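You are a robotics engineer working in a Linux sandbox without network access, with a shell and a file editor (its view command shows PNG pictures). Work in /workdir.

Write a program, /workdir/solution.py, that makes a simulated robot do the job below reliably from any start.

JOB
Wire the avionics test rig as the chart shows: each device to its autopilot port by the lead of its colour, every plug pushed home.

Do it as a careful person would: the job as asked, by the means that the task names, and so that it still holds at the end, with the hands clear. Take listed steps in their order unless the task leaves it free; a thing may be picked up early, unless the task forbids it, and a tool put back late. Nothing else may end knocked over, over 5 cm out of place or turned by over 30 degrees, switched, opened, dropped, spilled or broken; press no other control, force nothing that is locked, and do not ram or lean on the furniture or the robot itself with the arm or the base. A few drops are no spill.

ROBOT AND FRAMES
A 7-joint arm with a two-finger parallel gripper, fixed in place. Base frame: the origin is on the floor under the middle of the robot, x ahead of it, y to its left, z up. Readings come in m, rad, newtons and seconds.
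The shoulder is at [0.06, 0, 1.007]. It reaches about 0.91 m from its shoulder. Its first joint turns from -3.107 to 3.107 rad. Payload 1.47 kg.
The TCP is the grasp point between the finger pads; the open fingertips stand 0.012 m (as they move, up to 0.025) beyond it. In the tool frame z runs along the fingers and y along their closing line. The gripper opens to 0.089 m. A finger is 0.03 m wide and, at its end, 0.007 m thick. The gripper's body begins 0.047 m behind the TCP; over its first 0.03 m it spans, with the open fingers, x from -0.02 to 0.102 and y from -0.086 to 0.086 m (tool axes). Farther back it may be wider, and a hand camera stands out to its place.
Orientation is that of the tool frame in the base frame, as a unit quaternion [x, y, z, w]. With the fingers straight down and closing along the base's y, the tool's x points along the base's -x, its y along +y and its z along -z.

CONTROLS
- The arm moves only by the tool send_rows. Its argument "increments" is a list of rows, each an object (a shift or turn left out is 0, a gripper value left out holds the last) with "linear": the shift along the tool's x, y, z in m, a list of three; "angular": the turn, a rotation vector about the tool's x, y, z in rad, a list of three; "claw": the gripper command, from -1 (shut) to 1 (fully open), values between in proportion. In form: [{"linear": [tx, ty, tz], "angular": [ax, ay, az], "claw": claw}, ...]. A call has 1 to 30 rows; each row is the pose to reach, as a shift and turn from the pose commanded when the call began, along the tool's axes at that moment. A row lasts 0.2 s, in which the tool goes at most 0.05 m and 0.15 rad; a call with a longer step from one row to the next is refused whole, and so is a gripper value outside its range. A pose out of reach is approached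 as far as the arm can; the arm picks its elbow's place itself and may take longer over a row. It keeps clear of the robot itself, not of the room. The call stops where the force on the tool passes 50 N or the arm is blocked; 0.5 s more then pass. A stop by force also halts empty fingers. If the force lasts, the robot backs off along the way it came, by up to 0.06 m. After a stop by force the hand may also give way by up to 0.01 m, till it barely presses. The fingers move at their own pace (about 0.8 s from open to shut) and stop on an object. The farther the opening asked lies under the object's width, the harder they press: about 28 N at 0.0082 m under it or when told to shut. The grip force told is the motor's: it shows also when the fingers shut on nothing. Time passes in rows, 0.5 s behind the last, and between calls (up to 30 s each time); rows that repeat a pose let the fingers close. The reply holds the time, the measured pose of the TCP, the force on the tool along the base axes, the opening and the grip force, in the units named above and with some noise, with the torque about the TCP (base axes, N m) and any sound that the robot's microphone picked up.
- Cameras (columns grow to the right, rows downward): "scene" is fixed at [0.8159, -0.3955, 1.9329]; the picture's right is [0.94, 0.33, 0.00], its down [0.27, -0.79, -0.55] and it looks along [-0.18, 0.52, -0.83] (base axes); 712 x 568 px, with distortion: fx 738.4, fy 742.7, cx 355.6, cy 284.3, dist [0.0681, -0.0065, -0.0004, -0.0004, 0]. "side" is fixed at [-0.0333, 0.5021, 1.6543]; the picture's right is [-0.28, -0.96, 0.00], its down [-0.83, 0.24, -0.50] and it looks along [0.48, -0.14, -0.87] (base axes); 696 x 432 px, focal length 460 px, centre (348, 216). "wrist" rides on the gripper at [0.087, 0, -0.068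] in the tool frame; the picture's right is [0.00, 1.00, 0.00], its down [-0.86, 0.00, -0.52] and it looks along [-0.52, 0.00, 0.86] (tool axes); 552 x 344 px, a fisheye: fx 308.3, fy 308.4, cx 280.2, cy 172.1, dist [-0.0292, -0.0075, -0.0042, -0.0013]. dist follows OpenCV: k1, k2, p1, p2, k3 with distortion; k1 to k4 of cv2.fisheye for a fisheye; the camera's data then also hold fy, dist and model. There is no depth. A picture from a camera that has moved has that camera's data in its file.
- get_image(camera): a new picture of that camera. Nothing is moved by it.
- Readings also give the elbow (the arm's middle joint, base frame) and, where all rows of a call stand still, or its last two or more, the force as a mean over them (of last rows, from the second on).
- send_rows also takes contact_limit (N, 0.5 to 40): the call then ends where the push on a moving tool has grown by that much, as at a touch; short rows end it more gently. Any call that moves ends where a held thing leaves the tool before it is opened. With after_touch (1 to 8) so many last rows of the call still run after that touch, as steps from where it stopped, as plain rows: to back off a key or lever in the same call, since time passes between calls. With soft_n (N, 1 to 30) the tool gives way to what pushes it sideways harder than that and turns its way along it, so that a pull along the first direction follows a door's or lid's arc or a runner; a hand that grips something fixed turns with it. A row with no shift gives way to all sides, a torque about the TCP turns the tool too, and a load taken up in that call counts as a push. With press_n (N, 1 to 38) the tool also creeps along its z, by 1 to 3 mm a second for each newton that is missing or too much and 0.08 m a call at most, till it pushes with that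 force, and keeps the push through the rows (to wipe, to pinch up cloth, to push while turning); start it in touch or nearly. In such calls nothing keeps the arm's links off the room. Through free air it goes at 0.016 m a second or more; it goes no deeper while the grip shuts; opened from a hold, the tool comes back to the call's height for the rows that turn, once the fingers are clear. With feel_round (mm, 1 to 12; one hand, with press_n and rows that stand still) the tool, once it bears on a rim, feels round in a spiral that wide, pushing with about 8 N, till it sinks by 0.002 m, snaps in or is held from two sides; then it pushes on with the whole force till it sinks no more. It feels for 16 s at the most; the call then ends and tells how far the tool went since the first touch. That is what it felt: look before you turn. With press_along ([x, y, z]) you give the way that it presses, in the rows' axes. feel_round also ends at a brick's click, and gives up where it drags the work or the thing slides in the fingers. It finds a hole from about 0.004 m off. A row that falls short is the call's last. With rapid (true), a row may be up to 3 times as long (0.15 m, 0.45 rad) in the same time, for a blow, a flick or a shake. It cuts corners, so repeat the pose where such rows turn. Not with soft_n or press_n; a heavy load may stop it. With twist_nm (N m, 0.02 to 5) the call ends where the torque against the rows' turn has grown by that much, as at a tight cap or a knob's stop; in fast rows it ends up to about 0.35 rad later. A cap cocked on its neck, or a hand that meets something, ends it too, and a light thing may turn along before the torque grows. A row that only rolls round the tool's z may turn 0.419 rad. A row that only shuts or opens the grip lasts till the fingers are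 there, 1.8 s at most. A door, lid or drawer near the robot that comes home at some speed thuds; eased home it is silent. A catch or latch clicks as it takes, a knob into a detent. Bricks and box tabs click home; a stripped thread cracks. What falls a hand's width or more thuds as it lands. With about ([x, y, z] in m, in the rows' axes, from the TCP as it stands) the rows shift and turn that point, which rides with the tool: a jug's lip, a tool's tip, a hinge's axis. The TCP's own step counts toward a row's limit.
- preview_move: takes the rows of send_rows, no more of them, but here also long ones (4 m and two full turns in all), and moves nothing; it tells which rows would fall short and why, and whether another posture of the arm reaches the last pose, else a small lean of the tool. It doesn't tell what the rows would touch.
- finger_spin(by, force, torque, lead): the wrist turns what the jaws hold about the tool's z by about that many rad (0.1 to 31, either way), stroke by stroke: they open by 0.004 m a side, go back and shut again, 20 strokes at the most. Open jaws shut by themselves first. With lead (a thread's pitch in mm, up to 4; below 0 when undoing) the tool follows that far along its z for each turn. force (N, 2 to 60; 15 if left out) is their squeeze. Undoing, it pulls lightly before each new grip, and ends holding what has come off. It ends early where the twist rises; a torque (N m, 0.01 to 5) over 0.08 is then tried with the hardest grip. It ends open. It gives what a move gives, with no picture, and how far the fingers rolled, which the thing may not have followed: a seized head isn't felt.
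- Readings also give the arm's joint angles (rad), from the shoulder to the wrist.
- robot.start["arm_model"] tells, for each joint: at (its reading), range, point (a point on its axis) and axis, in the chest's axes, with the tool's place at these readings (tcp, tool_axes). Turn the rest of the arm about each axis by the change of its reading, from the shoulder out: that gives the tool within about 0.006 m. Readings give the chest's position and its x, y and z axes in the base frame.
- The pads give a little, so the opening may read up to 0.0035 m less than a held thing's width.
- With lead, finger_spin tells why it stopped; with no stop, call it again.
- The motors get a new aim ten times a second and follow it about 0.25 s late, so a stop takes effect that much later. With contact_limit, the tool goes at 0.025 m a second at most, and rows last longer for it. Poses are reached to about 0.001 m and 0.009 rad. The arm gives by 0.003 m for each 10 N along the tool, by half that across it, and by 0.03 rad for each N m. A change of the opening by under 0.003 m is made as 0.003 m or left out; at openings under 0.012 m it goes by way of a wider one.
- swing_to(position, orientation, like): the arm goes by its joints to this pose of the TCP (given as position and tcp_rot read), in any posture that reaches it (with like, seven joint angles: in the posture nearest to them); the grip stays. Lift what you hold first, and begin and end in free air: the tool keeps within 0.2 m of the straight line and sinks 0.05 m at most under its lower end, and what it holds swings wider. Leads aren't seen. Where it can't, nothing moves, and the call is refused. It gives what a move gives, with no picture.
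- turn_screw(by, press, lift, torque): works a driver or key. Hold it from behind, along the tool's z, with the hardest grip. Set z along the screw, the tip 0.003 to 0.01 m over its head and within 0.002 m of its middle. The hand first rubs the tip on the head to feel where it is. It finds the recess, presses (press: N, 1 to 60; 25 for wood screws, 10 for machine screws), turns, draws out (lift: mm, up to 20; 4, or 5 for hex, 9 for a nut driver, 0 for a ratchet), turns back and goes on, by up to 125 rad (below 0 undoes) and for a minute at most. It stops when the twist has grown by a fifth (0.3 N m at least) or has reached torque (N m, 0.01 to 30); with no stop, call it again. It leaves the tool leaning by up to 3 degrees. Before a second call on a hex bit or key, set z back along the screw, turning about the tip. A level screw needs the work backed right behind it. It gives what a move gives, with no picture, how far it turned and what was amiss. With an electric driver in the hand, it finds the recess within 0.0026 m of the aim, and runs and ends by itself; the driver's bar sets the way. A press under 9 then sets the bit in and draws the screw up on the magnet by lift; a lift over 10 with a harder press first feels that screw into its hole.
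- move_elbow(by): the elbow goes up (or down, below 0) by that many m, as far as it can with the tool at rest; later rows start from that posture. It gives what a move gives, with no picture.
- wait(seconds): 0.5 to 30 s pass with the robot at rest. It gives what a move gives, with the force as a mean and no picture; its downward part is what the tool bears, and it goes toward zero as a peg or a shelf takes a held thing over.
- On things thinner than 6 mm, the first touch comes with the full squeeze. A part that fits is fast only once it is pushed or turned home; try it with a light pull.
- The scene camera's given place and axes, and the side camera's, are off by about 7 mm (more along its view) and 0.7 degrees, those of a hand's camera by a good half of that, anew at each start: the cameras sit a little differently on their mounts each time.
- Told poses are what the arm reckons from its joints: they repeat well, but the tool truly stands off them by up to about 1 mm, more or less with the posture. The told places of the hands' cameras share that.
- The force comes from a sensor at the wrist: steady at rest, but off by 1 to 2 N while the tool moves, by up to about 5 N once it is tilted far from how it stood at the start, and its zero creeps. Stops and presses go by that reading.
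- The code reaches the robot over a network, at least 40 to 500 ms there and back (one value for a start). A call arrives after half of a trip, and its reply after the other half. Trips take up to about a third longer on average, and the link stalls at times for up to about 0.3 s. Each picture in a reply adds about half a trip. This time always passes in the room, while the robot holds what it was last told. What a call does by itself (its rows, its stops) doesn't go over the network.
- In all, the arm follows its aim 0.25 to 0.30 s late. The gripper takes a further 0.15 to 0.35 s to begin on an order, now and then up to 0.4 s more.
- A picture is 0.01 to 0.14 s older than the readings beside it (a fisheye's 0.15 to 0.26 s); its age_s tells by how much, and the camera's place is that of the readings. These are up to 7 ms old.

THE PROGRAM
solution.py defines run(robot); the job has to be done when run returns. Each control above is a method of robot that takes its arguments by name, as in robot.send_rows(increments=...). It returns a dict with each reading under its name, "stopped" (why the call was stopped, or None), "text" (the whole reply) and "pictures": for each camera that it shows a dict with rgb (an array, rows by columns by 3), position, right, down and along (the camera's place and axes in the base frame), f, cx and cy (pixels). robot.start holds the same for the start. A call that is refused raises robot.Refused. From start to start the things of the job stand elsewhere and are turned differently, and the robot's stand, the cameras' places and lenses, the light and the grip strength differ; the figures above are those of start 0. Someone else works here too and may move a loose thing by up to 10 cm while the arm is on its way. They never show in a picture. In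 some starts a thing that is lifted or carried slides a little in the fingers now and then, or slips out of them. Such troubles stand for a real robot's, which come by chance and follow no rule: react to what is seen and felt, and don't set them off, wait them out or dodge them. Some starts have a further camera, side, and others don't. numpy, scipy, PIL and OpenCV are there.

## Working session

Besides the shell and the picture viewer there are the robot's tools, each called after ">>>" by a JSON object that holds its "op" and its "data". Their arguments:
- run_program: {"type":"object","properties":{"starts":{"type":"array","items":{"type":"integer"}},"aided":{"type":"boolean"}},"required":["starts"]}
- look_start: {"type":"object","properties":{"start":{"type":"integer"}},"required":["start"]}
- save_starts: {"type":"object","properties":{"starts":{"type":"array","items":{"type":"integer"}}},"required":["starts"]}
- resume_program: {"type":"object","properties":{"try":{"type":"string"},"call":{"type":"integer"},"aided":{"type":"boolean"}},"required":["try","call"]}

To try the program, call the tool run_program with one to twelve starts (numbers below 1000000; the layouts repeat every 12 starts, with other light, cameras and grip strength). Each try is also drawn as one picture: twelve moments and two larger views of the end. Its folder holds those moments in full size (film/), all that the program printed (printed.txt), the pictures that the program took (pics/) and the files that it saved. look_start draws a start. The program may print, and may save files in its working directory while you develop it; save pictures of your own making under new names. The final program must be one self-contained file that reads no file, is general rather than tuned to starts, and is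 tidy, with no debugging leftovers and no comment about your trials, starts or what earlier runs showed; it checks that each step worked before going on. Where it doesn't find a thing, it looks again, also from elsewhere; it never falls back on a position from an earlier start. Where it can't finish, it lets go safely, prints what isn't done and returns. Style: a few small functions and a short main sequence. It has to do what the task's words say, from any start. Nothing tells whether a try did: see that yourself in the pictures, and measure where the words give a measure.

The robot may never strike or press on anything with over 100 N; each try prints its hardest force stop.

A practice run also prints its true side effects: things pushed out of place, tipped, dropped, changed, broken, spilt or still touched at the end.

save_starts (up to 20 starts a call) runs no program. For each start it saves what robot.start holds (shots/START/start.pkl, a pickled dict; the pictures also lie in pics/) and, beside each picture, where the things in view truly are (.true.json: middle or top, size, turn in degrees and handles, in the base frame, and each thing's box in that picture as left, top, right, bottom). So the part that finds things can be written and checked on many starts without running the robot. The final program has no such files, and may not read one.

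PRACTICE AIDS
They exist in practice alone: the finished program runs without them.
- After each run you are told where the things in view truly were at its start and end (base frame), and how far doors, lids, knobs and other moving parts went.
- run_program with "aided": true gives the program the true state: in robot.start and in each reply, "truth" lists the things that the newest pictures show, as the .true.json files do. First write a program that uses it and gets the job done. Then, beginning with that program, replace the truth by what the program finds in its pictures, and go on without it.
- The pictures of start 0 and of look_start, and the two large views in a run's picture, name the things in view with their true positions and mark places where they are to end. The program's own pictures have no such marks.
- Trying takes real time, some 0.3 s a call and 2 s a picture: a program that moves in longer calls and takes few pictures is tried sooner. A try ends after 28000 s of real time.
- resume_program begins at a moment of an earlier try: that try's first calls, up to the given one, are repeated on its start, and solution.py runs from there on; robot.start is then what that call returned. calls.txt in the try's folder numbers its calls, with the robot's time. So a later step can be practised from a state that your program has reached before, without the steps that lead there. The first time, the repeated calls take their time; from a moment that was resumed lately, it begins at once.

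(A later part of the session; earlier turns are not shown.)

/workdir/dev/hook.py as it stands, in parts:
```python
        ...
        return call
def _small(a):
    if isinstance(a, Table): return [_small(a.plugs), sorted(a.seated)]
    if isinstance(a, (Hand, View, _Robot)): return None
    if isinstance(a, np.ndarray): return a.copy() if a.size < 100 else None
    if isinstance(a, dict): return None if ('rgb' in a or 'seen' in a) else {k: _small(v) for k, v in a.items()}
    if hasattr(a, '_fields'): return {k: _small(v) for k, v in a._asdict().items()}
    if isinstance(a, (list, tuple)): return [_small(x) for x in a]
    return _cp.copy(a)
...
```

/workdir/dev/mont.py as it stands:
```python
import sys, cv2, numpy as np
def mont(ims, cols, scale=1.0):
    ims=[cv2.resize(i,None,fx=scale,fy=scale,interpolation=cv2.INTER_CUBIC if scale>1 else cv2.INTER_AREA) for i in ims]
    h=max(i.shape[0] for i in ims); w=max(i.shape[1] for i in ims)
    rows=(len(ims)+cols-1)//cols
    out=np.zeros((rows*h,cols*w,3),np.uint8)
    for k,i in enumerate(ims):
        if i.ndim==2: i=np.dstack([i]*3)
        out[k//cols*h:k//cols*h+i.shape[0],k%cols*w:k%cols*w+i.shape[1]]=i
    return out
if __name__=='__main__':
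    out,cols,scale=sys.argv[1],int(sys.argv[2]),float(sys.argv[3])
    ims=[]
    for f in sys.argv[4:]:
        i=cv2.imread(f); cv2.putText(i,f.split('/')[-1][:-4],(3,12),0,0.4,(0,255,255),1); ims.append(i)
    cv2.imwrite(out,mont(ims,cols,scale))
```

```bash
cd /workdir; sed -n 1,420p dev/sol.py
```

```text
"""Wires the avionics test rig: each device to its autopilot port by the lead of its colour.

All planning is in the rig's frame: the origin is on the table under the mouth of port 4, x points
into the rig, y to the left and z up. A hand pose is (x, y, z, yaw, tilt); yaw is the way a held
plug points, and the fingers are tilted that way.
"""
from collections import namedtuple
from contextlib import suppress
from functools import lru_cache

import cv2
import numpy as np
from numpy.lib.stride_tricks import sliding_window_view
from scipy.ndimage import gaussian_filter1d
from scipy.optimize import differential_evolution, least_squares
from scipy.spatial.transform import Rotation

DEG = np.pi / 180
CHART = {"orange": ("AILERON", "1"), "yellow": ("ELEVATOR", "3"), "purple": ("RUDDER", "2"),
         "white": ("MOTOR", "5"), "blue": ("RADIO", "4"), "green": ("COMPASS", "7"), "red": ("POWER", "6")}
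HUES = {"red": 358, "orange": 24, "yellow": 54, "green": 138, "blue": 215, "purple": 275}

# The rig, the leads and the fingers, in m.
DEVICES = {"AILERON": 0.33, "ELEVATOR": 0.275, "RUDDER": 0.22, "MOTOR": 0.165,
           "RADIO": -0.165, "COMPASS": -0.23, "POWER": -0.305}
PORTS = {str(n): 0.036 * (4 - n) for n in range(1, 8)}
SOCKETS = {**DEVICES, **PORTS}
LABELS = [((0.0125, y, 0.0503), (0.0083, 0.024)) for y in DEVICES.values()] + \
         [((0.0168, y, 0.0553), (0.0115, 0.0115)) for y in PORTS.values()]
RIG_BOXES = [((-0.005, -0.385, 0), (0.2, 0.385, 0.009)), ((-0.001, -0.335, 0), (0.2, 0.36, 0.057))]
TABLE_HEIGHT, HOLE_HEIGHT, WORK_DEPTH = 0.73, 0.031, 0.235
HALF_LENGTH, HALF_WIDTH, PLUG_AXIS, TIP_LENGTH = 0.013, 0.008, 0.0065, 0.009
FINGER_LENGTH, FINGER_HALF_WIDTH, FULL_OPENING = 0.025, 0.015, 0.0889
NOSE, LEAD_LENGTH, CARRY_HEIGHT, REACH = HALF_LENGTH + TIP_LENGTH, 0.36, 0.052, 0.635
LOOK_TILT, FORWARD = 15 * DEG, np.array([1, 0, 0, 0, 0])
CELL, YAWS = 0.001, np.arange(-180, 180, 3) * DEG

Plug = namedtuple("Plug", "colour x y yaw score")
Grip = namedtuple("Grip", "plug pose")
Way = namedtuple("Way", "by_ends off")
PLUGGING_WAYS = [Way(False, 0), Way(False, -6)]
SHIFTING_WAYS = [Way(False, off) for off in (-13, 12, 18, 25)] + [Way(True, off) for off in range(-9, 10, 3)]


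class Failed(Exception):
    """A step did not work."""


class Caught(Failed):
    """A lead did not come along; its plug is best shifted before the next try."""


class NoseUp(Failed):
    """A plug pointed too far upward in the fingers; it is best taken with more tilt."""


def heading(yaw):
    return np.array([np.cos(yaw), np.sin(yaw), 0.0])


def spin(yaw):
    return Rotation.from_euler("z", yaw).as_matrix()


def wrap(angle):
    return (angle + np.pi) % (2 * np.pi) - np.pi


def grid(xs, ys, z):
    return np.stack(np.broadcast_arrays(xs[:, None], ys[None, :], z), -1)


STENCIL = grid(np.arange(-30, 31) * CELL, np.arange(-30, 31) * CELL, 0)


# ---------------------------------------------------------------- seeing

class View:
    """A picture with its camera placed in the rig's frame (x, y, z, yaw in the base frame)."""

    def __init__(self, picture, frame, mount=np.zeros(6)):
        self.picture = picture
        axes = Rotation.from_matrix(np.column_stack([picture[k] for k in ("right", "down", "along")]))
        self.place = spin(-frame[3]) @ (picture["position"] + axes.apply(mount[:3]) - frame[:3])
        self.axes = spin(-frame[3]) @ (axes * Rotation.from_rotvec(mount[3:])).as_matrix()

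    def project(self, points):
        p, q = self.picture, (np.asarray(points) - self.place) @ self.axes
        k = p.get("dist", np.zeros(5))
        off = np.hypot(q[..., 0], q[..., 1]) + 1e-12
        angle = np.minimum(np.arctan2(off, q[..., 2]), 1.3)
        if p.get("model") == "fisheye":
            radius = angle * np.polyval([k[3], k[2], k[1], k[0], 1], angle ** 2)
        else:
            r = np.tan(np.minimum(angle, 1.0))
            radius = r * np.polyval([k[4], k[1], k[0], 1], r ** 2)
        return q[..., :2] * (radius / off)[..., None] * (p["f"], p.get("fy", p["f"])) + (p["cx"], p["cy"])

    def sample(self, points):
        """The colours at a grid of points, and which of the points are in the picture."""
        rgb, uv = self.picture["rgb"], self.project(points).astype(np.float32)
        inside = ((uv > 1) & (uv < np.array(rgb.shape[1::-1]) - 2)).all(-1)
        return cv2.remap(rgb.astype(np.float32), uv[..., 0], uv[..., 1], cv2.INTER_LINEAR), inside

    def hidden(self, points, boxes):
        """Which points lie in or behind one of the boxes."""
        hit, ray = np.zeros(points.shape[:-1], bool), points - self.place + 1e-9
        for box in boxes:
            a, b = ((np.array(corner) - self.place) / ray for corner in box)
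            hit |= np.minimum(a, b).max(-1) < np.minimum(np.maximum(a, b).min(-1), 1)
        return hit


def match_rig(picture, frame, yaws, xs, ys, step=0.003):
    """Searches for the row of white labels; gives how well it matches, and the rig's frame."""
    fine = grid(np.arange(-0.009, 0.045, 0.001), np.arange(-0.345, 0.366, 0.001), 0)
    white, known = np.zeros(fine.shape[:2]), abs(fine[..., 1]) < 0.13
    for centre, half in LABELS:
        gap = abs(fine[..., :2] - centre[:2]) - half
        white[gap.max(-1) < 0] = 1
        known |= (gap[..., 1] < 0.005) & (fine[..., 0] < 0.026)
    pattern, known = (cv2.resize(np.float32(a), None, fx=0.001 / step, fy=0.001 / step, interpolation=cv2.INTER_AREA)
                      for a in ((white - white[known].mean()) * known, known))
    view, best = View(picture, frame), (0, frame)
    for yaw in yaws:
        points = grid(np.arange(*xs, step), np.arange(*ys, step), 0.052) @ spin(yaw).T
        flat = view.sample(points)[0].min(2)
        mean, square = (cv2.matchTemplate(a, known, cv2.TM_CCORR) / known.sum() for a in (flat, flat ** 2))
        score = cv2.matchTemplate(flat, pattern, cv2.TM_CCORR) / np.sqrt(
            (square - mean ** 2 + 200) * known.sum() * (pattern ** 2).sum())
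        at = np.unravel_index(score.argmax(), score.shape)
        if score[at] > best[0]:
            origin = points[at] + spin(yaw) @ (0.008, 0.344, -0.052)
            best = (score[at], np.r_[frame[:3] + spin(frame[3]) @ origin, frame[3] + yaw])
    return best


def find_label(view, centre, half, slack, step=0.0002):
    """The pixel of a label's middle, from its four edges; None where it is not plainly seen."""
    spans = [np.arange(-h - slack - 0.002, h + slack + 0.002, step) for h in half]
    rgb, inside = view.sample(grid(*spans, 0) + centre)
    ray = view.place - centre
    if not inside.all() or ray[2] / (ray @ ray) < 2.5:
        return None
    found, shifts = np.array(centre), np.arange(-slack, slack, 0.00005)
    for axis in (0, 1):
        band = np.compress(abs(spans[1 - axis]) < 0.8 * half[1 - axis], rgb.min(2), 1 - axis)
        profile = np.percentile(band, 80, 1 - axis)
        slope = gaussian_filter1d(profile / profile.max(), 3, order=1) / step
        rise, fall = (side * np.interp(shifts - side * half[axis], spans[axis], slope) for side in (1, -1))
        best = np.argmax(rise + fall)
        if min(rise[best], fall[best]) < 100 or best in (0, len(shifts) - 1):
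            return None
        found[axis] += shifts[best]
    return view.project(found)


def fit_rig(pictures, frame, mount, spread, slack):
    """Refines the rig's frame and the camera's mount, within their spread, so that the labels fit."""
    start = state = np.r_[frame, mount]
    for slack in (slack, 0.002):
        seen = []
        for picture in pictures:
            view = View(picture, state[:4], state[4:])
            pairs = [(centre, find_label(view, centre, half, slack)) for centre, half in LABELS]
            pairs = [pair for pair in pairs if pair[1] is not None]
            if pairs:
                seen.append((picture, *map(np.array, zip(*pairs))))
        if len(seen) < len(pictures):
            raise Failed("the rig's labels are not where they were")

        def misfit(change):
            s = start + change * spread
            errors = [View(picture, s[:4], s[4:]).project(centres) - pixels for picture, centres, pixels in seen]
            return np.r_[np.concatenate(errors).ravel() / 0.4, change]

        state = start + least_squares(misfit, (state - start) / spread, loss="soft_l1").x * spread
    return state[:4], state[4:]


def colour_maps(view, points, boxes):
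    """For a grid of points: how much each looks like each lead's colour, and like black."""
    rgb, seen = view.sample(points)
    seen &= ~view.hidden(points, boxes)
    table = np.percentile(rgb[seen & (points[..., 0] > -WORK_DEPTH)], 60, axis=0).astype(np.float32)
    hue, saturation, value = cv2.split(cv2.cvtColor(rgb / table, cv2.COLOR_RGB2HSV))
    vivid = np.clip((saturation - 0.2) / 0.2, 0, 1) * (value > 0.4) * seen
    nearest = np.argmin([abs(wrap((hue - h) * DEG)) for h in HUES.values()], 0)
    maps = {colour: vivid * (nearest == n) for n, colour in enumerate(HUES)}
    grey = np.where(seen & (value > 0.7) & (saturation < 0.2), 100 * (rgb / table).min(2), 100)
    ground = cv2.medianBlur(np.uint8(grey.clip(0, 255)), 61).astype(np.float32)
    headroom = np.clip(0.7 * (25500 / table.max() - ground), 4, 25)
    maps["white"] = np.clip((grey - ground) / headroom, 0, 1) * (grey != 100) * (value > 0.9)
    maps["black"] = np.clip((0.65 - value) / 0.35, 0, 1) * seen
    return maps


def patch(points, x, y, yaw, along, across):
    """How much of each grid cell lies in a rectangle, given by its spans along and across a heading."""
    u, v, _ = np.moveaxis((points - (x, y, 0)) @ spin(yaw), -1, 0)
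    margin = np.minimum(np.minimum(u - along[0], along[1] - u), np.minimum(v - across[0], across[1] - v))
    return np.clip(margin / CELL + 0.5, 0, 1)


@lru_cache(None)
def plug_patterns(colour):
    """For each yaw, weights for the maps of the colour, white and black: a plug's body, pale tip and strain relief."""
    length, width, patterns = HALF_LENGTH, HALF_WIDTH, []
    for yaw in YAWS:
        body, around, tip, relief = (patch(STENCIL, 0, 0, yaw, along, (-side, side)) for along, side in (
            ((-length, length), width), ((-length - 0.005, length + 0.005), width + 0.005),
            ((length, length + TIP_LENGTH), 0.005), ((-length - 0.006, -length), 0.003)))
        around = (around - body) * (1 - tip * (colour == "white"))
        body, around, tip, relief = (a / a.sum() for a in (body, around, tip, relief))
        patterns.append(np.stack([body - 0.8 * around, 0.25 * tip, 0.4 * (relief - tip)]).ravel())
    return np.float32(patterns)


def find_plugs(maps, points, colour):
    """The plugs of one colour in the maps, the plainest first."""
    layers = np.pad(np.float32([maps[colour], maps["white"], maps["black"]]), ((0, 0), (38, 38), (38, 38)))
    mass, plugs = cv2.GaussianBlur(np.float32(maps[colour]), (0, 0), 5), []
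    while mass.max() > 0.35 and len(plugs) < 25:
        i, j = np.unravel_index(mass.argmax(), mass.shape)
        windows = sliding_window_view(layers[:, i:i + 77, j:j + 77], (3, 61, 61)).reshape(17 * 17, -1)
        scores = plug_patterns(colour) @ windows.T
        n, di, dj = np.unravel_index(scores.argmax(), (len(YAWS), 17, 17))
        x, y = points[i, j, :2] + (np.array([di, dj]) - 8) * CELL
        plugs.append(Plug(colour, x, y, YAWS[n], scores.max()))
        cv2.circle(mass, (int(j), int(i)), 20, 0, -1)
    return distinct(plugs)


def distinct(plugs):
    """The plain ones of the plugs, each only once."""
    kept = []
    for plug in sorted(plugs, key=lambda p: -p.score):
        new = all(k.colour != plug.colour or apart(k, plug) > 0.02 for k in kept)
        if new and plug.score > 0.8 and plug.x > -WORK_DEPTH - 0.015:
            kept.append(plug)
    return kept


def apart(a, b):
    return np.hypot(a.x - b.x, a.y - b.y)


def plug_edges(colour):
    """For each edge of a plug seen from the front: points just outside it, just inside it, and amid its part."""
    side, top = (7.3, 3.1) if colour == "red" else (4.77, 1.7)
    tip, body = (17, 0, top), (-4, 0, 6.5)
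    edges = [((u, -v, w), (u, v, w), (out, 0, 0), part) for u, v, w, out, part in (
        (22.4, 3, top, 1, tip), (22.4, 3, -top, 1, tip), (13, 3, top, -1, tip), (-11.7, 5.5, 6.5, -1, body),
        (-21.7, 1, 1, -1, (-19.5, 0, 1)))]
    edges += [((u, out * v, w), (u + 4.5, out * v, w), (0, out, 0), part) for out in (1, -1)
              for u, v, w, part in ((16.5, side, top, tip), (7, 8.1, 5, body))]
    return np.array([[np.linspace(a, b, 5) + 0.4 * np.array(out), np.linspace(a, b, 5) - 0.4 * np.array(out), [part] * 5]
                     for a, b, out, part in edges]) / 1000


def find_held_plug(view, colour, expected):
    """The middle and the upward pitch of the plug in the fingers, from its edges."""
    edges = plug_edges(colour)

    def misfit(guesses):
        turns = Rotation.from_euler("y", -guesses[3:].T).as_matrix()
        points = np.einsum("nij,kj->nki", turns, edges.reshape(-1, 3)) + (expected + guesses[:3].T)[:, None]
        rgb = view.sample(points)[0].reshape(-1, *edges.shape)
        outside, inside = np.moveaxis(np.linalg.norm(rgb[:, :, :2] - rgb[:, :, 2:], axis=-1).mean(-1), -1, 0)
        contrast = np.log(20 + (outside - inside).clip(0))
        surprise = np.log1p((guesses[2] / 0.0015) ** 2 + (guesses[3] / (2 * DEG)) ** 2)
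        return 0.15 * surprise - contrast[:, :2].max(1) - contrast[:, 2:].sum(1)

    bounds = [(-0.01, 0.01), (-0.003, 0.003), (-0.012, 0.018), (-20 * DEG, 30 * DEG)]
    best = differential_evolution(misfit, bounds, strategy="randtobest1bin", maxiter=70, popsize=80, tol=0, seed=0,
                                  polish=False, updating="deferred", vectorized=True).x
    return expected + best[:3], best[3]


def filled_sockets(view):
    """The sockets at whose mouth a plug of the right colour is seen."""
    points = grid(np.arange(-0.12, 0, CELL), np.arange(-0.35, 0.37, CELL), HOLE_HEIGHT + 0.006)
    maps = colour_maps(view, points, [])
    return {socket for colour, pair in CHART.items() for socket in pair if np.average(
        maps[colour], weights=patch(points, 0, SOCKETS[socket], 0, (-0.016, -0.004), (-0.005, 0.005))) > 0.5}


class Table:
    """What one picture shows of the table: a map of each colour, and the loose plugs."""

    def __init__(self, view, xs, ys, seated):
        self.seated, self.points = set(seated), grid(np.arange(*xs, CELL), np.arange(*ys, CELL), PLUG_AXIS)
        sockets = [((-0.036, SOCKETS[s] - 0.011, 0.022), (0, SOCKETS[s] + 0.011, 0.039)) for s in seated]
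        self.maps = colour_maps(view, self.points, RIG_BOXES + sockets)
        self.plugs = [plug for colour in CHART if not self.seated.issuperset(CHART[colour])
                      for plug in find_plugs(self.maps, self.points, colour)]

    def cells(self, points):
        index = np.rint((points[..., :2] - self.points[0, 0, :2]) / CELL).astype(int)
        return tuple(np.moveaxis(index.clip(0, np.array(self.points.shape[:2]) - 1), -1, 0))

    def clutter(self, plug, points):
        """What is at these points besides the plug's own lead: tall things, low things, hanging cords, any cords."""
        x, y, cells = points[..., 0], points[..., 1], self.cells(points)
        low, tall = ((x > box[0][0]) & (y > box[0][1]) & (y < box[1][1]) for box in RIG_BOXES)
        for socket in self.seated:
            tall |= (x > -0.028) & (abs(y - SOCKETS[socket]) < HALF_WIDTH)
        for other in self.plugs:
            if other.colour != plug.colour or apart(other, plug) > 0.015:
                low |= patch(points, other.x, other.y, other.yaw, (-0.018, 0.023), (-HALF_WIDTH, HALF_WIDTH)) > 0
        cords = {colour: self.maps[colour][cells] > 0.6 for colour in CHART if colour != plug.colour}
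        if "white" in cords:
            cords["white"] &= patch(points, plug.x, plug.y, plug.yaw, (0.009, 0.027), (-0.01, 0.01)) == 0
        hanging = [cord & (x > -0.085) for colour, cord in cords.items() if self.seated.intersection(CHART[colour])]
        return tall, low, np.any(hanging + [np.zeros_like(low)], 0), np.any(list(cords.values()), 0)

    def crowding(self, plug, yaw, doubt):
        """For each point, how crowded the plug would be if it lay about there at this yaw."""
        tall, low, hanging, cords = self.clutter(plug, self.points)
        barred = cv2.dilate(np.uint8(tall), np.ones((41, 41))) | (self.points[..., 0] < -WORK_DEPTH)
        room, bed = (patch(STENCIL, 0, 0, yaw, (-0.026, 0.024), (-side, side)) for side in (0.024, 0.011))
        cost = cv2.filter2D(np.float32(barred | low | hanging), -1, room) + cv2.filter2D(np.float32(cords), -1, bed) / 2
        return cv2.GaussianBlur(cost, (0, 0), doubt / CELL)

    def free_place(self, plug, x, y, yaw):
        """A free place for the plug near a point, which does not stretch a lead that is plugged in."""
        xs, ys = self.points[..., 0], self.points[..., 1]
        cost = self.crowding(plug, yaw, 0.005) + 400 * np.hypot(xs - x, ys - y)
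        for socket in self.seated.intersection(CHART.get(plug.colour, ())):
            cost += 1e4 * (np.hypot(xs, ys - SOCKETS[socket]) - max(0.29, np.hypot(x, y - SOCKETS[socket]))).clip(0)
        return self.points[np.unravel_index(cost.argmin(), cost.shape)][:2]


# ---------------------------------------------------------------- moving

class Hand:
    """Moves the tool through poses given in the rig's frame."""

    def __init__(self, robot):
        self.robot, self.frame, self.mount, self.floor = robot, None, np.zeros(6), 0
        self.shoulder = np.array(robot.start["chest position"]) + (0.06, 0, 0)
        self.sounds, self.snapped = "", set()
        self.read(robot.start)

    def read(self, reply, goal=None):
        """Takes in a reply, and keeps track of the pose that the arm was last told, which its rows start from."""
        self.reply, self.opening, stopped = reply, reply["gripper_width"], reply.get("stopped")
        position, turn = self.aim = np.array(reply["position"]), Rotation.from_quat(reply["tcp_rot"])
        self.sounds += str(reply.get("heard", ""))
        if "pop" in str(reply.get("heard")):
            self.snapped.clear()
        if goal and not stopped:
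            shift, twist = position - goal[0], (goal[1].inv() * turn).as_rotvec()
            if "out of reach" in reply["text"] and np.linalg.norm(shift) > 0.005:
                raise Failed("a pose is out of the arm's reach")
            if np.linalg.norm(shift) < 0.0015 and np.linalg.norm(twist) < 0.015:
                self.aim = goal[0] + 0.3 * shift, goal[1] * Rotation.from_rotvec(0.3 * twist)
        return stopped

    def to_base(self, pose):
        return (self.frame[:3] + spin(self.frame[3]) @ pose[:3],
                Rotation.from_euler("ZXY", [self.frame[3] + pose[3], np.pi, pose[4]]))

    def bearing(self, pose):
        x, y, _ = self.to_base(pose)[0] - self.shoulder
        return np.arctan2(y, x)

    def unwound(self, pose):
        """The same pose, with its yaw inside the range of the wrist."""
        ahead = self.bearing(pose) - self.frame[3]
        return np.r_[pose[:3], ahead + wrap(pose[3] - ahead), pose[4]]

    @property
    def pose(self):
        x, y, z = (spin(-self.frame[3]) @ Rotation.from_quat(self.reply["tcp_rot"]).as_matrix()).T
        place = spin(-self.frame[3]) @ (self.reply["position"] - self.frame[:3])
        return self.unwound(np.r_[place, np.arctan2(y[0], -y[1]), np.arctan2(x[2], -z[2])])

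    def stretch(self, pose):
        """How far the wrist's centre would be from the shoulder; the arm gives 0.649 m."""
        position, turn = self.to_base(pose)
        along = turn.apply((0, 0, 1))
        arm = position - 0.247 * along - self.shoulder
        return np.hypot(arm @ along, np.linalg.norm(np.cross(arm, along)) - 0.076)

    def swing(self, *pose):
        """Goes to a pose in free air, with the elbow up."""
        position, turn = self.to_base(pose)
        bearing = self.bearing(pose)
        like = [bearing, 0.1, 0, 2.1, 0, 0.8, wrap(bearing - self.frame[3] - pose[3])]
        self.read(self.robot.swing_to(position=position.tolist(), orientation=turn.as_quat().tolist(), like=like))

    def go(self, *poses, opening=None, step=0.04, rest=0, **limits):
        """Goes straight from pose to pose; tells whether a touch stopped it on the way."""
        path = [self.pose]
        for pose in map(self.unwound, poses):
            gap = pose - path[-1]
            count = int(max(np.linalg.norm(gap[:3]) / step, np.linalg.norm(gap[3:]) / 0.12)) + 1
            path += list(np.linspace(path[-1], pose, count + 1)[1:])
        path = [self.to_base(pose) for pose in path[1:] + path[-1:] * rest]
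        claw = {} if opening is None else {"claw": 2 * opening / FULL_OPENING - 1}
        while path:
            part, back = path[:30], self.aim[1].inv()
            rows = [{"linear": back.apply(position - self.aim[0]).tolist(),
                     "angular": (back * turn).as_rotvec().tolist(), **claw} for position, turn in part]
            stopped = self.read(self.robot.send_rows(increments=rows, **limits), part[-1])
            if not stopped:
                path = path[30:]
            elif "left the tool" not in stopped:
                return True
            elif self.opening < 0.01:
                raise Failed("the plug has slipped out of the fingers")
            else:
                path = path[np.argmin([np.linalg.norm(position - self.aim[0]) for position, _ in part]):]
        return False

    def jaws(self, opening):
        """Opens or shuts the fingers; gives the opening that they reach."""
        for _ in range(2):
            reply = self.robot.send_rows(increments=[{"claw": 2 * opening / FULL_OPENING - 1}])
```

```bash
cd /workdir; sed -n 420,770p dev/sol.py
```

```text
            reply = self.robot.send_rows(increments=[{"claw": 2 * opening / FULL_OPENING - 1}])
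            if not self.read(reply, self.aim):
                break
        return self.opening

    def picture(self, camera="wrist"):
        """A picture, taken once the arm has come to rest."""
        self.read(self.robot.wait(seconds=0.5), self.aim)
        return self.robot.get_image(camera=camera)["pictures"][camera]

    def look(self):
        return View(self.picture(), self.frame, self.mount)


def finger_reach(tilt):
    """How far the fingers' ends stand ahead of the TCP, and under it."""
    return (FINGER_LENGTH * np.sin(tilt) + FINGER_HALF_WIDTH * np.cos(tilt),
            FINGER_LENGTH * np.cos(tilt) + FINGER_HALF_WIDTH * np.sin(tilt))


def carrying(grip, x, y, z, yaw):
    """The hand pose that puts the middle of the held plug at this place and yaw."""
    plug, turn = grip.plug, yaw - grip.plug.yaw
    place = (x, y, z) + spin(turn) @ (grip.pose[:3] - (plug.x, plug.y, PLUG_AXIS))
    return np.r_[place, grip.pose[3] + turn, grip.pose[4]]


def carried(grip, pose):
    """Where the middle of the held plug is, and its yaw, at this hand pose."""
    yaw = grip.plug.yaw + pose[3] - grip.pose[3]
    return (*(pose - carrying(grip, 0, 0, 0, yaw))[:3], yaw)


# ---------------------------------------------------------------- the job

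def find_rig(hand):
    """Looks for the rig with each fixed camera in turn, until the hand camera sees it there too."""
    for camera in 2 * [name for name in ("scene", "side") if name in hand.robot.start["pictures"]]:
        _, hand.frame = match_rig(hand.picture(camera), np.array([0, 0, TABLE_HEIGHT, 0]),
                                  np.arange(-90, 91, 1.5) * DEG, (0.25, 1), (-0.8, 0.8))
        with suppress(hand.robot.Refused):
            hand.swing(-0.07, 0, 0.26, 0, LOOK_TILT)
        picture = hand.picture()
        score, hand.frame = match_rig(picture, hand.frame, np.arange(-4, 4.1, 0.5) * DEG, (-0.06, 0.1), (-0.4, 0.42), 0.002)
        if score > 0.5:
            return picture
    raise Failed("the rig is not in sight")


def measure_rig(hand):
    """Measures the rig's place, and the hand camera's mount, from ever more different views."""
    pictures = [find_rig(hand)]
    spread = np.r_[[0.01] * 4, [0.004] * 3, [0.007] * 3]
    hand.frame, hand.mount = fit_rig(pictures, hand.frame, np.zeros(6), spread, 0.005)
    for x, y, z, yaw, tilt in ((-0.07, 0, 0.2, -25, 15), (-0.07, 0.22, 0.12, 0, 10), (-0.04, 0.1, 0.11, -90, 15),
                               (-0.08, 0, 0.11, 0, 35), (-0.04, -0.1, 0.11, 90, 15), (-0.07, -0.2, 0.11, 0, 15)):
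        hand.swing(x, y, z, yaw * DEG, tilt * DEG)
        pictures.append(hand.picture())
        hand.frame, hand.mount = fit_rig(pictures, hand.frame, hand.mount, spread, 0.007)


def feel_table(hand, table):
    """Touches a free place on the table, to know its height as the fingers meet it."""
    x, y = table.free_place(Plug(None, 1, 0, 0, 0), -0.1, 0, 0)
    hand.go((x, y, FINGER_LENGTH + 0.07, 0, 0), opening=0)
    hand.go((x, y, FINGER_LENGTH + 0.015, 0, 0), step=0.02)
    if hand.go((x, y, FINGER_LENGTH - 0.008, 0, 0), step=0.002, contact_limit=3):
        hand.floor = np.clip(hand.pose[2] - FINGER_LENGTH, -0.004, 0.004)
    hand.go((x, y, 0.15, 0, 0))


def open_sockets(colour, seated):
    return sorted((socket for socket in CHART[colour] if socket not in seated), key=SOCKETS.get)


def survey(hand):
    """Looks over the table from the middle, and from the sides if something is missing.

    Gives the view from the middle, with the loose plugs, and the sockets at which a plug is seen that has not snapped.
    """
    filled, plugs = set(), []
    for y in (0, 0.25, -0.25):
        hand.swing(-0.14, y, 0.3, 0, LOOK_TILT)
        if hand.opening < 0.08:
            hand.jaws(FULL_OPENING)
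        view = hand.look()
        filled |= filled_sockets(view)
        seated = filled & hand.snapped
        table = Table(view, (-0.27, 0.06), (max(y - 0.49, -0.49), min(y + 0.49, 0.49)), seated)
        overview, plugs = table if y == 0 else overview, distinct(plugs + table.plugs)
        if seated == hand.snapped and all(sum(p.colour == colour and p.score > 0.95 for p in plugs)
                                          >= len(open_sockets(colour, seated)) for colour in CHART):
            break
    overview.seated, overview.plugs, hand.snapped = seated, plugs, set(seated)
    return overview, filled - seated


def covered(plug, colour, socket):
    """How badly a loose plug is covered if the lead of this colour goes into this socket: by its plug, or by its loop."""
    right, left = sorted(SOCKETS[end] for end in CHART[colour])
    depth = 0.24 - 0.45 * (left - right)
    loop = np.clip(min(plug.x + depth, plug.y - right + 0.045, left + 0.045 - plug.y) / 0.03, 0, 1)
    return 0.5 * loop * (socket in PORTS) + 1.5 * (plug.x > -0.05 and abs(plug.y - SOCKETS[socket]) < 0.06)


def choose(table, setbacks):
    """The next plug, its socket and the lead's other loose plug.

    Leads near the rig come first, each begun at the end that draws it along. A begun lead is finished
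    at once, unless its loop would come to lie over a loose plug.
    """
    moves = []
    for colour in CHART:
        sockets = open_sockets(colour, table.seated)
        ends = sorted([p for p in table.plugs if p.colour == colour][:len(sockets)], key=lambda p: p.y)
        if ends:
            first = 0 if np.mean([p.y for p in ends]) > np.mean([SOCKETS[s] for s in sockets]) else -1
            moves.append((ends.pop(first), sockets[first], ends[0] if ends else None))
    if not moves:
        raise Failed("no loose plug is in sight")
    begun = [colour for colour in CHART if len(open_sockets(colour, table.seated)) == 1]

    def cost(move):
        plug, socket, other = move
        cover = sum(covered(p, plug.colour, socket) for p, _, _ in moves if p is not plug)
        fresh = 0 if plug.colour in begun else len(begun) + (other is None)
        return 0.3 * fresh + cover + 0.07 * len(setbacks[plug.colour]) - plug.x

    return min(moves, key=cost)


def inspect(hand, plug, seated):
    """Looks at a plug from straight above; gives the plug and the table round it."""
    yaw = np.clip(plug.yaw, -120 * DEG, 120 * DEG)
    hand.swing(*(plug.x, plug.y, 0.1) - 0.055 * heading(yaw), yaw, LOOK_TILT)
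    table = Table(hand.look(), plug.x + np.array([-0.12, 0.12]), plug.y + np.array([-0.12, 0.12]), seated)
    near = [p for p in table.plugs if p.colour == plug.colour and apart(p, plug) < 0.035]
    if not near:
        raise Failed(f"the {plug.colour} plug is not where it was")
    return near[0], table


def plan_grasp(table, plug, tried):
    """The least crowded way to take a plug, and its cost. Spans are in mm along and across the plug."""
    around = grid(np.arange(-50, 50) * CELL, np.arange(-50, 50) * CELL, 0) @ spin(plug.yaw).T + (plug.x, plug.y, 0)
    tall, low, hanging, cords = table.clutter(plug, around)

    def area(things, back, front, middle, half_width):
        return things[50 + back:50 + front, 50 + middle - half_width:50 + middle + half_width].sum()

    def cost(way):
        if way.by_ends:
            crowd = area(tall, -44, 44, way.off, 17) + 0.3 * area(hanging, -27, 27, way.off, 17) + area(cords, -27, 27, 0, 7)
            crowd += sum(area(low & (around[..., 0] < -0.006), *span, way.off, 17) for span in ((-26, -12), (12, 26)))
        else:
            back, front = way.off - 23, way.off + 11
            crowd = area(tall, back, front, 0, 40) + area(low, back, front, 0, 21) + 0.3 * area(hanging, back, front, 0, 22)
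            crowd += 0.05 * area(cords, back, front, 0, 20) + area(cords, max(back, -14), min(front, 14), 0, 7)
        detour = 25 + 3 * len(tried) if way in SHIFTING_WAYS else 60 * (Caught in tried[-1:])
        return crowd + 0.4 * abs(way.off) + 30 * tried.count(way) + detour

    return min((cost(way), way) for way in PLUGGING_WAYS + SHIFTING_WAYS)


def grasp_pose(hand, plug, way, socket, least_tilt):
    """The hand's pose for a grasp. By its sides, a plug is taken with as little tilt as the reach allows."""
    if way.by_ends:
        across = plug.yaw + np.pi / 2
        place = (plug.x, plug.y, hand.floor + FINGER_LENGTH + 0.009) + way.off / 1000 * heading(across)
        return np.r_[place, wrap(2 * across) / 2, 0]
    for tilt in np.arange(least_tilt, 36, 2) * DEG:
        front, under = finger_reach(tilt)
        height = hand.floor + under + np.clip(0.009 - 2 * FINGER_HALF_WIDTH * np.sin(tilt), 0.001, 0.0045)
        place = (plug.x, plug.y, height) + (HALF_LENGTH - 0.004 - front + way.off / 1000) * heading(plug.yaw)
        pose = np.r_[place, plug.yaw, tilt]
        seated = carrying(Grip(plug, pose), -HALF_LENGTH, SOCKETS[socket], HOLE_HEIGHT, 0)
        if max(hand.stretch(pose), hand.stretch(seated)) < REACH:
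            break
    return pose


def take(hand, plug, pose, width):
    """Comes down on a plug and shuts the fingers on it."""
    hand.go(pose + (0, 0, 0.055, 0, 0), opening=width + 0.01, rest=4)
    hand.go(pose + (0, 0, 0.03, 0, 0))
    if hand.go(pose, step=0.005, contact_limit=3) and hand.pose[2] > pose[2] + 0.0035:
        raise Failed(f"something is in the way at the {plug.colour} plug")
    if abs(hand.jaws(0) - width) > 0.0018:
        raise Failed(f"the {plug.colour} plug does not lie right in the fingers")
    return Grip(plug, np.r_[pose[:2], hand.pose[2], pose[3:]])


def let_go(hand):
    """Opens the fingers a little and lifts them clear; wider, if a cord on the table hangs on to them."""
    hand.jaws(np.clip(hand.opening + 0.008, 0.02, FULL_OPENING))
    x, y, z, yaw, tilt = hand.pose
    above = (x, y, max(z, 0.11), yaw, tilt)
    if z < 0.045 and hand.go(above, step=0.01, contact_limit=5):
        hand.jaws(min(hand.opening + 0.025, FULL_OPENING))
    hand.go(above, (min(x, -0.06), y, max(z, 0.15), yaw, tilt), step=0.025)


def set_down(hand, grip, table):
    """Lays the held plug on a free place near by; gives the plug as it then lies."""
    x, y, z, yaw = carried(grip, hand.pose)
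    goal, height = table.free_place(grip.plug, x, y, yaw), max(z, 0.022)
    hand.go(carrying(grip, x, y, height, yaw), carrying(grip, *goal, height, yaw), step=0.005, contact_limit=6)
    x, y, _, _ = carried(grip, hand.pose)
    hand.go(carrying(grip, x, y, PLUG_AXIS, yaw), step=0.005, contact_limit=3)
    return grip.plug._replace(x=x, y=y, yaw=yaw)


def pick_up(hand, plug, socket, overview, tried):
    """Takes a plug by its sides, after shifting it to a free place if it cannot be taken so where it lies."""
    for _ in range(3):
        plug, table = inspect(hand, plug, overview.seated)
        cost, way = plan_grasp(table, plug, tried)
        if cost > 70 + 35 * len(tried):
            break
        tried.append(way)
        pose = grasp_pose(hand, plug, way, socket, 16 if NoseUp in tried else 6)
        grip = take(hand, plug, pose, 2 * (HALF_LENGTH if way.by_ends else HALF_WIDTH))
        if way in PLUGGING_WAYS:
            return grip
        if not way.by_ends:
            drawn = (plug.x, plug.y, PLUG_AXIS + 0.002) + np.sign(way.off) * 0.025 * heading(plug.yaw)
            hand.go(carrying(grip, *drawn, plug.yaw), step=0.005, contact_limit=4)
        plug = set_down(hand, grip, overview)
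        let_go(hand)
    raise Failed(f"the {plug.colour} plug is hemmed in")


def plan_pull(hand, grip, socket, other, table):
    """The lane to draw a lead along, and how far, so that its other plug comes to lie free."""
    plug, goal = grip.plug, SOCKETS[socket]
    if other is None:
        return np.clip(plug.x, -0.19, -0.08), goal
    side, options = np.sign(goal - other.y), []
    crowding = table.crowding(other, -side * np.pi / 2, 0.009)
    second = sum(SOCKETS[end] for end in CHART[plug.colour]) - goal
    hooks = [PORTS[port] for port in table.seated.intersection(PORTS) if side * (second - PORTS[port]) > 0.06]
    for lane in np.arange(-0.205, -0.044, 0.01):
        for beyond in np.arange(0, 0.371 - side * goal, 0.03):
            far = goal + side * beyond
            if beyond and hand.stretch(carrying(grip, lane, far, CARRY_HEIGHT, side * np.pi / 2)) > REACH:
                break
            x = 0.62 * lane + 0.38 * other.x - 0.018 * (beyond < 0.05)
            y = goal - side * min(np.sqrt(0.315 ** 2 - (x + 0.06) ** 2), LEAD_LENGTH - beyond)
            if side * (y - other.y) < 0:
                x, y = other.x, other.y
            hooked = sum(side * (hook - y) > -0.02 for hook in hooks) * np.clip((x + 0.19) / 0.05, 0, 1)
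            cost = crowding[table.cells(np.array([x, y]))] + 30 * hooked + 600 * abs(lane - plug.x) + 150 * beyond
            options.append((cost, lane, far))
    return min(options)[1:]


def before(socket):
    """The place and yaw at which a held plug waits before its socket, in sight of the hand camera."""
    return -NOSE - 0.012, SOCKETS[socket], HOLE_HEIGHT + 0.015, 0


def carry(hand, grip, socket, lane, far, force):
    """Draws the lead along the table, with no more than this force, and brings the held plug before its socket."""
    plug, goal = grip.plug, SOCKETS[socket]
    route = [(plug.x, plug.y, 0.025, plug.yaw), (lane, plug.y, CARRY_HEIGHT, plug.yaw),
             (lane, far, CARRY_HEIGHT, plug.yaw if far != goal else plug.yaw / 2),
             (min(lane, -0.06), goal, CARRY_HEIGHT, 0), before(socket)]
    if hand.go(*(carrying(grip, *place) for place in route), step=0.015, contact_limit=force):
        raise Caught(f"the {plug.colour} lead is caught")


def line_up(hand, grip, socket):
    """Looks at the held plug and the labels; gives the hand pose that has the plug level, its tip at the socket."""
    view, pose = hand.look(), hand.pose
    frame, _ = fit_rig([view.picture], hand.frame, hand.mount, np.r_[[0.002] * 3, [1e-6] * 7], 0.004)
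    mouth = spin(-frame[3]) @ (frame - hand.frame)[:3] * (1, 1, 0) + (0, SOCKETS[socket], HOLE_HEIGHT)
    middle, pitch = find_held_plug(view, grip.plug.colour, np.array(carried(grip, pose)[:3]))
    tip = middle + NOSE * np.array([np.cos(pitch), 0, np.sin(pitch)])
    for askew in np.sign(pitch) * np.arange(7) * DEG:
        touch = np.r_[mouth + Rotation.from_euler("y", pitch - askew).apply(pose[:3] - tip), 0, pose[4] - pitch + askew]
        home = touch + TIP_LENGTH * FORWARD
        if home[4] > -10 * DEG and home[0] + finger_reach(max(home[4], 0))[0] < 0.001 and hand.stretch(home) < REACH + 0.005:
            return touch
    raise (NoseUp if pitch > 6 * DEG else Failed)(f"the {grip.plug.colour} plug sits askew in the fingers")


def push(hand, touch):
    """Pushes the held plug on from where it touches, and harder if it has begun to go in; tells whether it snapped."""
    hand.sounds = ""
    for force in (24, 38):
        hand.go(touch + (0.02 + force / 2000) * FORWARD, step=0.002, contact_limit=force)
        if "snap" in hand.sounds or hand.pose[0] < touch[0] + 0.0025:
            break
    return "snap" in hand.sounds


def insert(hand, grip, socket):
    """Pushes the held plug in till it snaps, trying round the measured place if it meets the socket's face."""
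    for y, z in ((0, 0), (0, -1.5), (0, 1.5), (1.2, 0), (-1.2, 0)):
        touch = line_up(hand, grip, socket) + (0, y / 1000, z / 1000, 0, 0)
        hand.go(touch - 0.01 * FORWARD, touch - 0.005 * FORWARD, step=0.01, rest=1)
        if push(hand, touch):
            return hand.snapped.add(socket)
        hand.go(touch - 0.01 * FORWARD, carrying(grip, *before(socket)), step=0.005)
    raise Failed(f"the {grip.plug.colour} plug does not go into {socket}")


def press_home(hand, socket):
    """Takes hold of a plug that is seen at its socket and pushes it home; tells whether it was there."""
    plug = Plug(None, -HALF_LENGTH - 0.003, SOCKETS[socket], 0, 1)
    pose = grasp_pose(hand, plug, PLUGGING_WAYS[0], socket, 6) + (0, 0, HOLE_HEIGHT - PLUG_AXIS, 0, 0)
    with suppress(Failed):
        take(hand, plug, pose, 2 * HALF_WIDTH)
        push(hand, pose - 0.006 * FORWARD)
        hand.snapped.add(socket)
    let_go(hand)
    return socket in hand.snapped


def plug_one(hand, overview, setbacks):
    """Plugs in one more plug and lets go. What went wrong is noted, so that the next try goes another way."""
    plug, socket, other = choose(overview, setbacks)
    tried, grip = setbacks[plug.colour], None
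    try:
        grip = pick_up(hand, plug, socket, overview, tried)
        carry(hand, grip, socket, *plan_pull(hand, grip, socket, other, overview), min(4 + len(tried), 12))
        insert(hand, grip, socket)
        tried.clear()
    except (Failed, hand.robot.Refused) as trouble:
        print(trouble)
        tried.append(type(trouble))
        if grip and hand.opening > 0.01:
            set_down(hand, grip, overview)
    finally:
        let_go(hand)


def run(robot):
    hand, setbacks = Hand(robot), {colour: [] for colour in CHART}
    measure_rig(hand)
    feel_table(hand, survey(hand)[0])
    for _ in range(26):
        overview, doubtful = survey(hand)
        if len(overview.seated) == len(SOCKETS) or max(map(len, setbacks.values())) > 14:
            break
        try:
            if not any([press_home(hand, socket) for socket in sorted(doubtful)]):
                plug_one(hand, overview, setbacks)
        except (Failed, robot.Refused) as trouble:
            print(trouble)
    print("Not done:", [s for s in SOCKETS if s not in overview.seated])
```

```bash
cd /workdir; cat runs/012_start19/printed.txt; ls runs/012_start19 runs/012_start19/film; ls runs/012_start19/pics | wc -l; cat dev/brief.py; cat dev/pv.py
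```

```text
something is in the way at the yellow plug
the green lead is caught
the green lead is caught
the green lead is caught
the green plug is hemmed in
the green lead is caught
the green plug is hemmed in
Not done: ['7']
Traceback (most recent call last):
  File "solution.py", line 820, in run
    _pk.dump(_LOG, open('log.pkl', 'wb'))
    ~~~~~~~~^^^^^^^^^^^^^^^^^^^^^^^^^^^^^
_pickle.PicklingError: Can't pickle <class '<run_path>.Failed'>: import of module '<run_path>' failed
runs/012_start19:
calls.txt
film
film.png
log.pkl
pics
printed.txt
solution.py

runs/012_start19/film:
00_0s.png
01_36s.png
02_71s.png
03_105s.png
04_178s.png
05_260s.png
06_387s.png
07_539s.png
08_755s.png
09_885s.png
10_1043s.png
11_1223s.png
162
"""brief.py RUN...: one line per attempt"""
import sys; sys.path.insert(0,'/workdir/dev')
from show import *
for run in sys.argv[1:]:
    log=load(run); n=0; line=''; last=None; t=0
    print('===',run,end='')
    for e in log:
        if e[0]=='call':
            n=e[5]
            if 'position' in e[3] and e[4]:
                last=e[3]; fr=e[4][0]; t=last['time_s']
                if last.get('heard'): line+=' ['+str(last['heard'])+' x%.0f]'%rigpose(last,fr)[0]
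                if e[2].get('contact_limit',0)>30: line+=' P38'
                if last['stopped'] and 'contact_limit' not in e[2]: line+=' STOP(%s)'%last['stopped'][:25]
        elif e[0]=='in' and e[1]=='find_held_plug': expd=e[2][2]
        elif e[0]=='out':
            if e[1]=='measure_rig': line+=' '+fmt(lastfit)
            if e[1]=='feel_table': line+=' floor %.1f z %.1f'%(e[2]*1e3,(e[2]+fr[2])*1e3)
            if e[1]=='fit_rig': lastfit=e[2]
            if e[1]=='choose': print(line); line='%d %.0fs %s'%(n,t,e[2][1])
            if e[1]=='inspect': line+=' '+fmt(e[2][0])
            if e[1]=='plan_grasp': line+=' c%.0f %s%.0f'%(e[2][0],'E' if e[2][1]['by_ends'] else 'S',e[2][1]['off'])
            if e[1]=='plan_pull': line+=' pull%.0f,%.0f'%(e[2][0]*1e3,e[2][1]*1e3)
            if e[1] =='take': line+=' w%.1f'%(last['gripper_width']*1e3)
            if e[1]=='find_held_plug': line+=' h%s p%.0f'%(','.join('%.1f'%v for v in (e[2][0]-expd)*1e3),e[2][1]/DEG)
            if e[1]=='press_home': line+=' PRESS%s'%e[2]
            if e[1]=='set_down': line+=' down'
        elif e[0]=='err' and e[1]!='line_up' and (e[1]!='pick_up' or 'hemmed' in e[2]): line+=' !%s:%s w%.1f@%d'%(e[1],' '.join(e[2].split()[-4:]),last['gripper_width']*1e3,n)
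        elif e[0]=='refused': line+=' REFUSED '+e[3][:60]
    print(line)
"""pv.py OUT RUN:N[:r|h|s] ... : raw (r), hover-rectified (h) or survey-rectified (s) picture at/after call N"""
import sys; sys.path.insert(0,'/workdir/dev')
from show import *
from mont import mont
def pic(log,n):
    for i,e in enumerate(log):
        if e[0]=='call' and e[5]>=n and e[3].get('pictures'):
            p=e[3]['pictures']; return i,e[5],(p.get('wrist') or list(p.values())[0]),e[4]
def rect(view,xs,ys,cell,z=PLUG_AXIS):
    pts=grid(np.arange(xs[1],xs[0],-cell),np.arange(ys[1],ys[0],-cell),z)
    rgb,ins=view.sample(pts); return np.ascontiguousarray(np.uint8(rgb*ins[...,None]))
if __name__=='__main__':
    ims=[]; logs={}
    for a in sys.argv[3:]:
        run,n,*k=a.split(':'); k=k[0] if k else 'r'
        log=logs.setdefault(run,None) or load(run); logs[run]=log
        i,n,p,(fr,mo)=pic(log,int(n)); v=View(p,fr,mo)
        if k=='r': im=p['rgb'].copy()
        elif k=='s': im=rect(v,(-0.26,0.07),(-0.48,0.48),0.001)
        else:
            pl=[e[2][0] for e in log[i:] if e[0]=='out' and e[1]=='inspect'][0]
            im=rect(v,(pl['x']-0.086,pl['x']+0.086),(pl['y']-0.1,pl['y']+0.1),0.0005)
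        cv2.putText(im,'%s:%d'%(run[-7:],n),(3,14),0,0.45,(255,0,255),1); ims.append(im)
    H=max(i.shape[0] for i in ims); W=max(i.shape[1] for i in ims); cols=int(sys.argv[2])
    ims=[np.pad(i,((0,H-i.shape[0]+2),(0,W-i.shape[1]+2),(0,0))) for i in ims]
    while len(ims)%cols: ims.append(ims[0]*0)
    cv2.imwrite(sys.argv[1],np.vstack([np.hstack(ims[i:i+cols]) for i in range(0,len(ims),cols)])[...,::-1])
```

View /workdir/runs/012_start19/film.png

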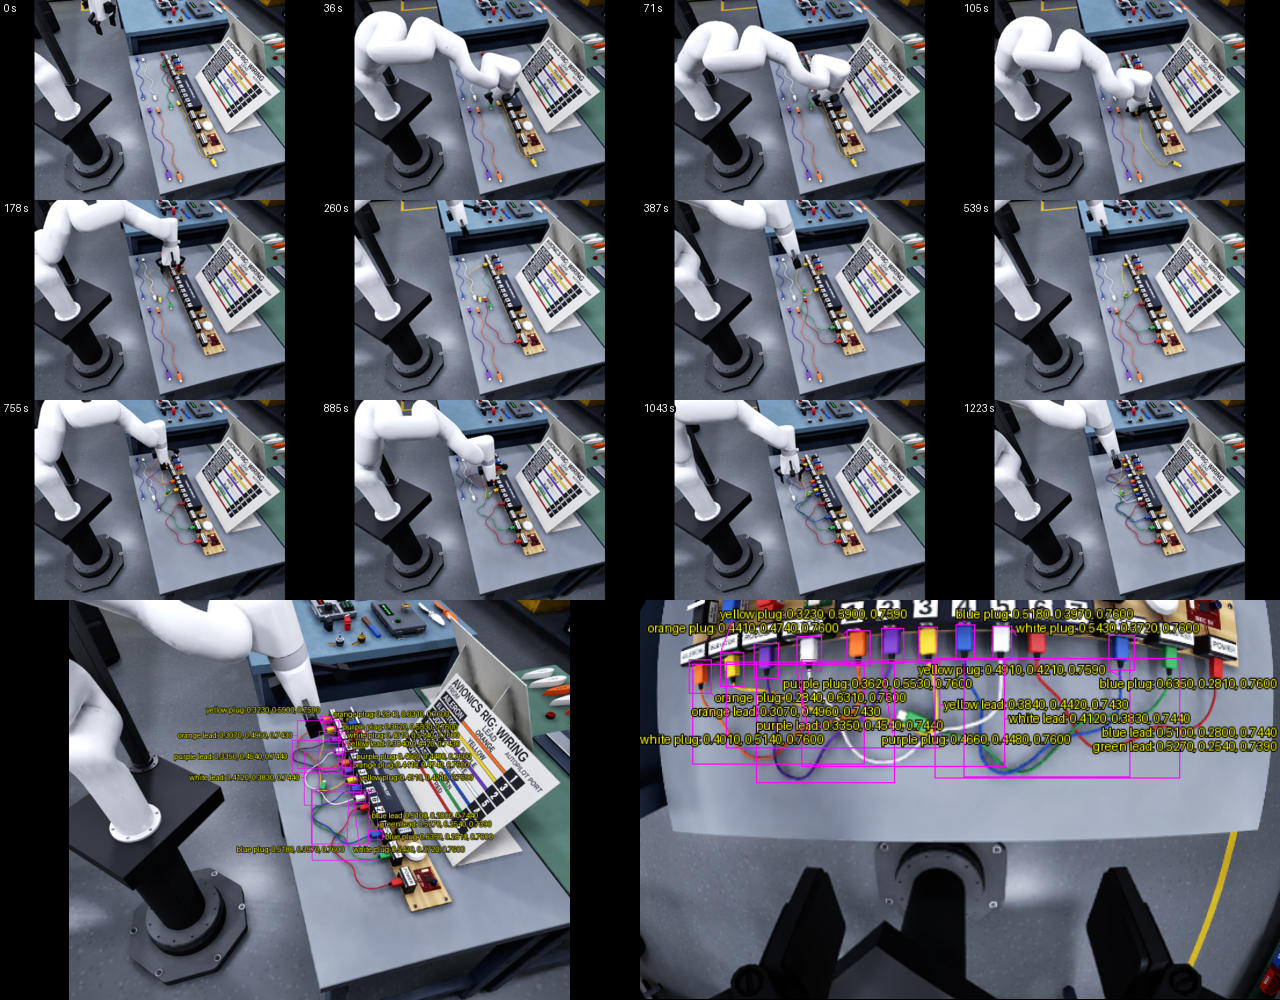

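```bash
cd /workdir; sed -i 's/^def _small(a):/def _small(a):\n    if isinstance(a, type): return a.__name__/' dev/hook.py; ls runs/012_start19/pics | head -20; cat dev/show.py; head -30 runs/012_start19/calls.txt; ls -la runs/012_start19/log.pkl
```

```text
000_scene.json
000_scene.png
000_side.json
000_side.png
000_wrist.json
000_wrist.png
002_scene.json
002_scene.png
006_wrist.json
006_wrist.png
010_wrist.json
010_wrist.png
013_wrist.json
013_wrist.png
017_wrist.json
017_wrist.png
021_wrist.json
021_wrist.png
025_wrist.json
025_wrist.png
"""show.py RUN [from [to]] : one line per logged step"""
import sys,pickle; sys.path.insert(0,'/workdir/dev')
from sol import *
def load(run): return pickle.load(open(f'/workdir/runs/{run}/log.pkl','rb'))
def rigpose(rep,fr):
    x,y,z=(spin(-fr[3])@Rotation.from_quat(rep['tcp_rot']).as_matrix()).T
    return np.r_[1e3*spin(-fr[3])@(rep['position']-fr[:3]),np.arctan2(y[0],-y[1])/DEG,np.arctan2(x[2],-z[2])/DEG]
def fmt(a):
    if isinstance(a,dict):
        if 'score' in a: return '%s(%.0f,%.0f,%.0f°,%.2f)'%(a['colour'][0],a['x']*1e3,a['y']*1e3,a['yaw']/DEG,a['score'])
        return ' '.join(fmt(v) for v in a.values())
    if isinstance(a,(list,tuple)): return ' '.join(fmt(x) for x in a if x is not None)
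    if isinstance(a,np.ndarray): return '['+' '.join('%.4f'%x for x in a.ravel())+']'
    if isinstance(a,(float,np.floating)): return '%.4f'%a
    if isinstance(a,set) or a is None: return ''
    return str(a)
if __name__=='__main__':
    log=load(sys.argv[1]); lo=int(sys.argv[2]) if len(sys.argv)>2 else 0; hi=int(sys.argv[3]) if len(sys.argv)>3 else 1e9
    n=0
    for e in log:
        if e[0]=='call': n=e[5]
        if not lo<=n<=hi: continue
        if e[0]=='call':
            _,name,kw,r,fm,n=e
            if 'position' not in r: print(' ',n,'pic'); continue
            fr=fm[0]
            print(' ',n,'%.0fs'%r['time_s'],*['%.1f'%v for v in rigpose(r,fr)],'w%.1f'%(r['gripper_width']*1e3),'F',*['%.0f'%v for v in spin(-fr[3])@r['wrist_force']],'J3=%.1f'%r['joint angles'][2],
                  'lim%s'%kw['contact_limit'] if 'contact_limit' in kw else '',name if name!='send_rows' else '','STOP' if r['stopped'] else '',r.get('heard') or '','REACH' if any('reach' in k for k in r) else '')
        elif e[0]=='in':
            if e[1] not in('fit_rig','match_rig','choose','survey'): print('>',e[1],fmt(e[2]))
        elif e[0]=='out':
            if fmt(e[2]): print('<',e[1],fmt(e[2]))
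        else: print('!',*e[1:2],e[-1])
1 1.3 s wait
2 1.7 s get_image
3 8.6 s swing_to
4 10.0 s wait
5 10.4 s get_image
6 12.9 s swing_to
7 14.3 s wait
8 14.7 s get_image
9 16.9 s swing_to
10 18.3 s wait
11 18.8 s get_image
12 22.6 s swing_to
13 24.2 s wait
14 24.6 s get_image
15 29.2 s swing_to
16 30.6 s wait
17 31.0 s get_image
18 35.6 s swing_to
19 37.0 s wait
20 37.4 s get_image
21 41.6 s swing_to
22 43.0 s wait
23 43.4 s get_image
24 47.0 s swing_to
25 48.5 s wait
26 48.9 s get_image
27 53.0 s send_rows
28 54.6 s send_rows
29 57.4 s send_rows
30 59.1 s send_rows
-rw-r--r-- 1 agent agent 14791310 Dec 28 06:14 runs/012_start19/log.pkl
```

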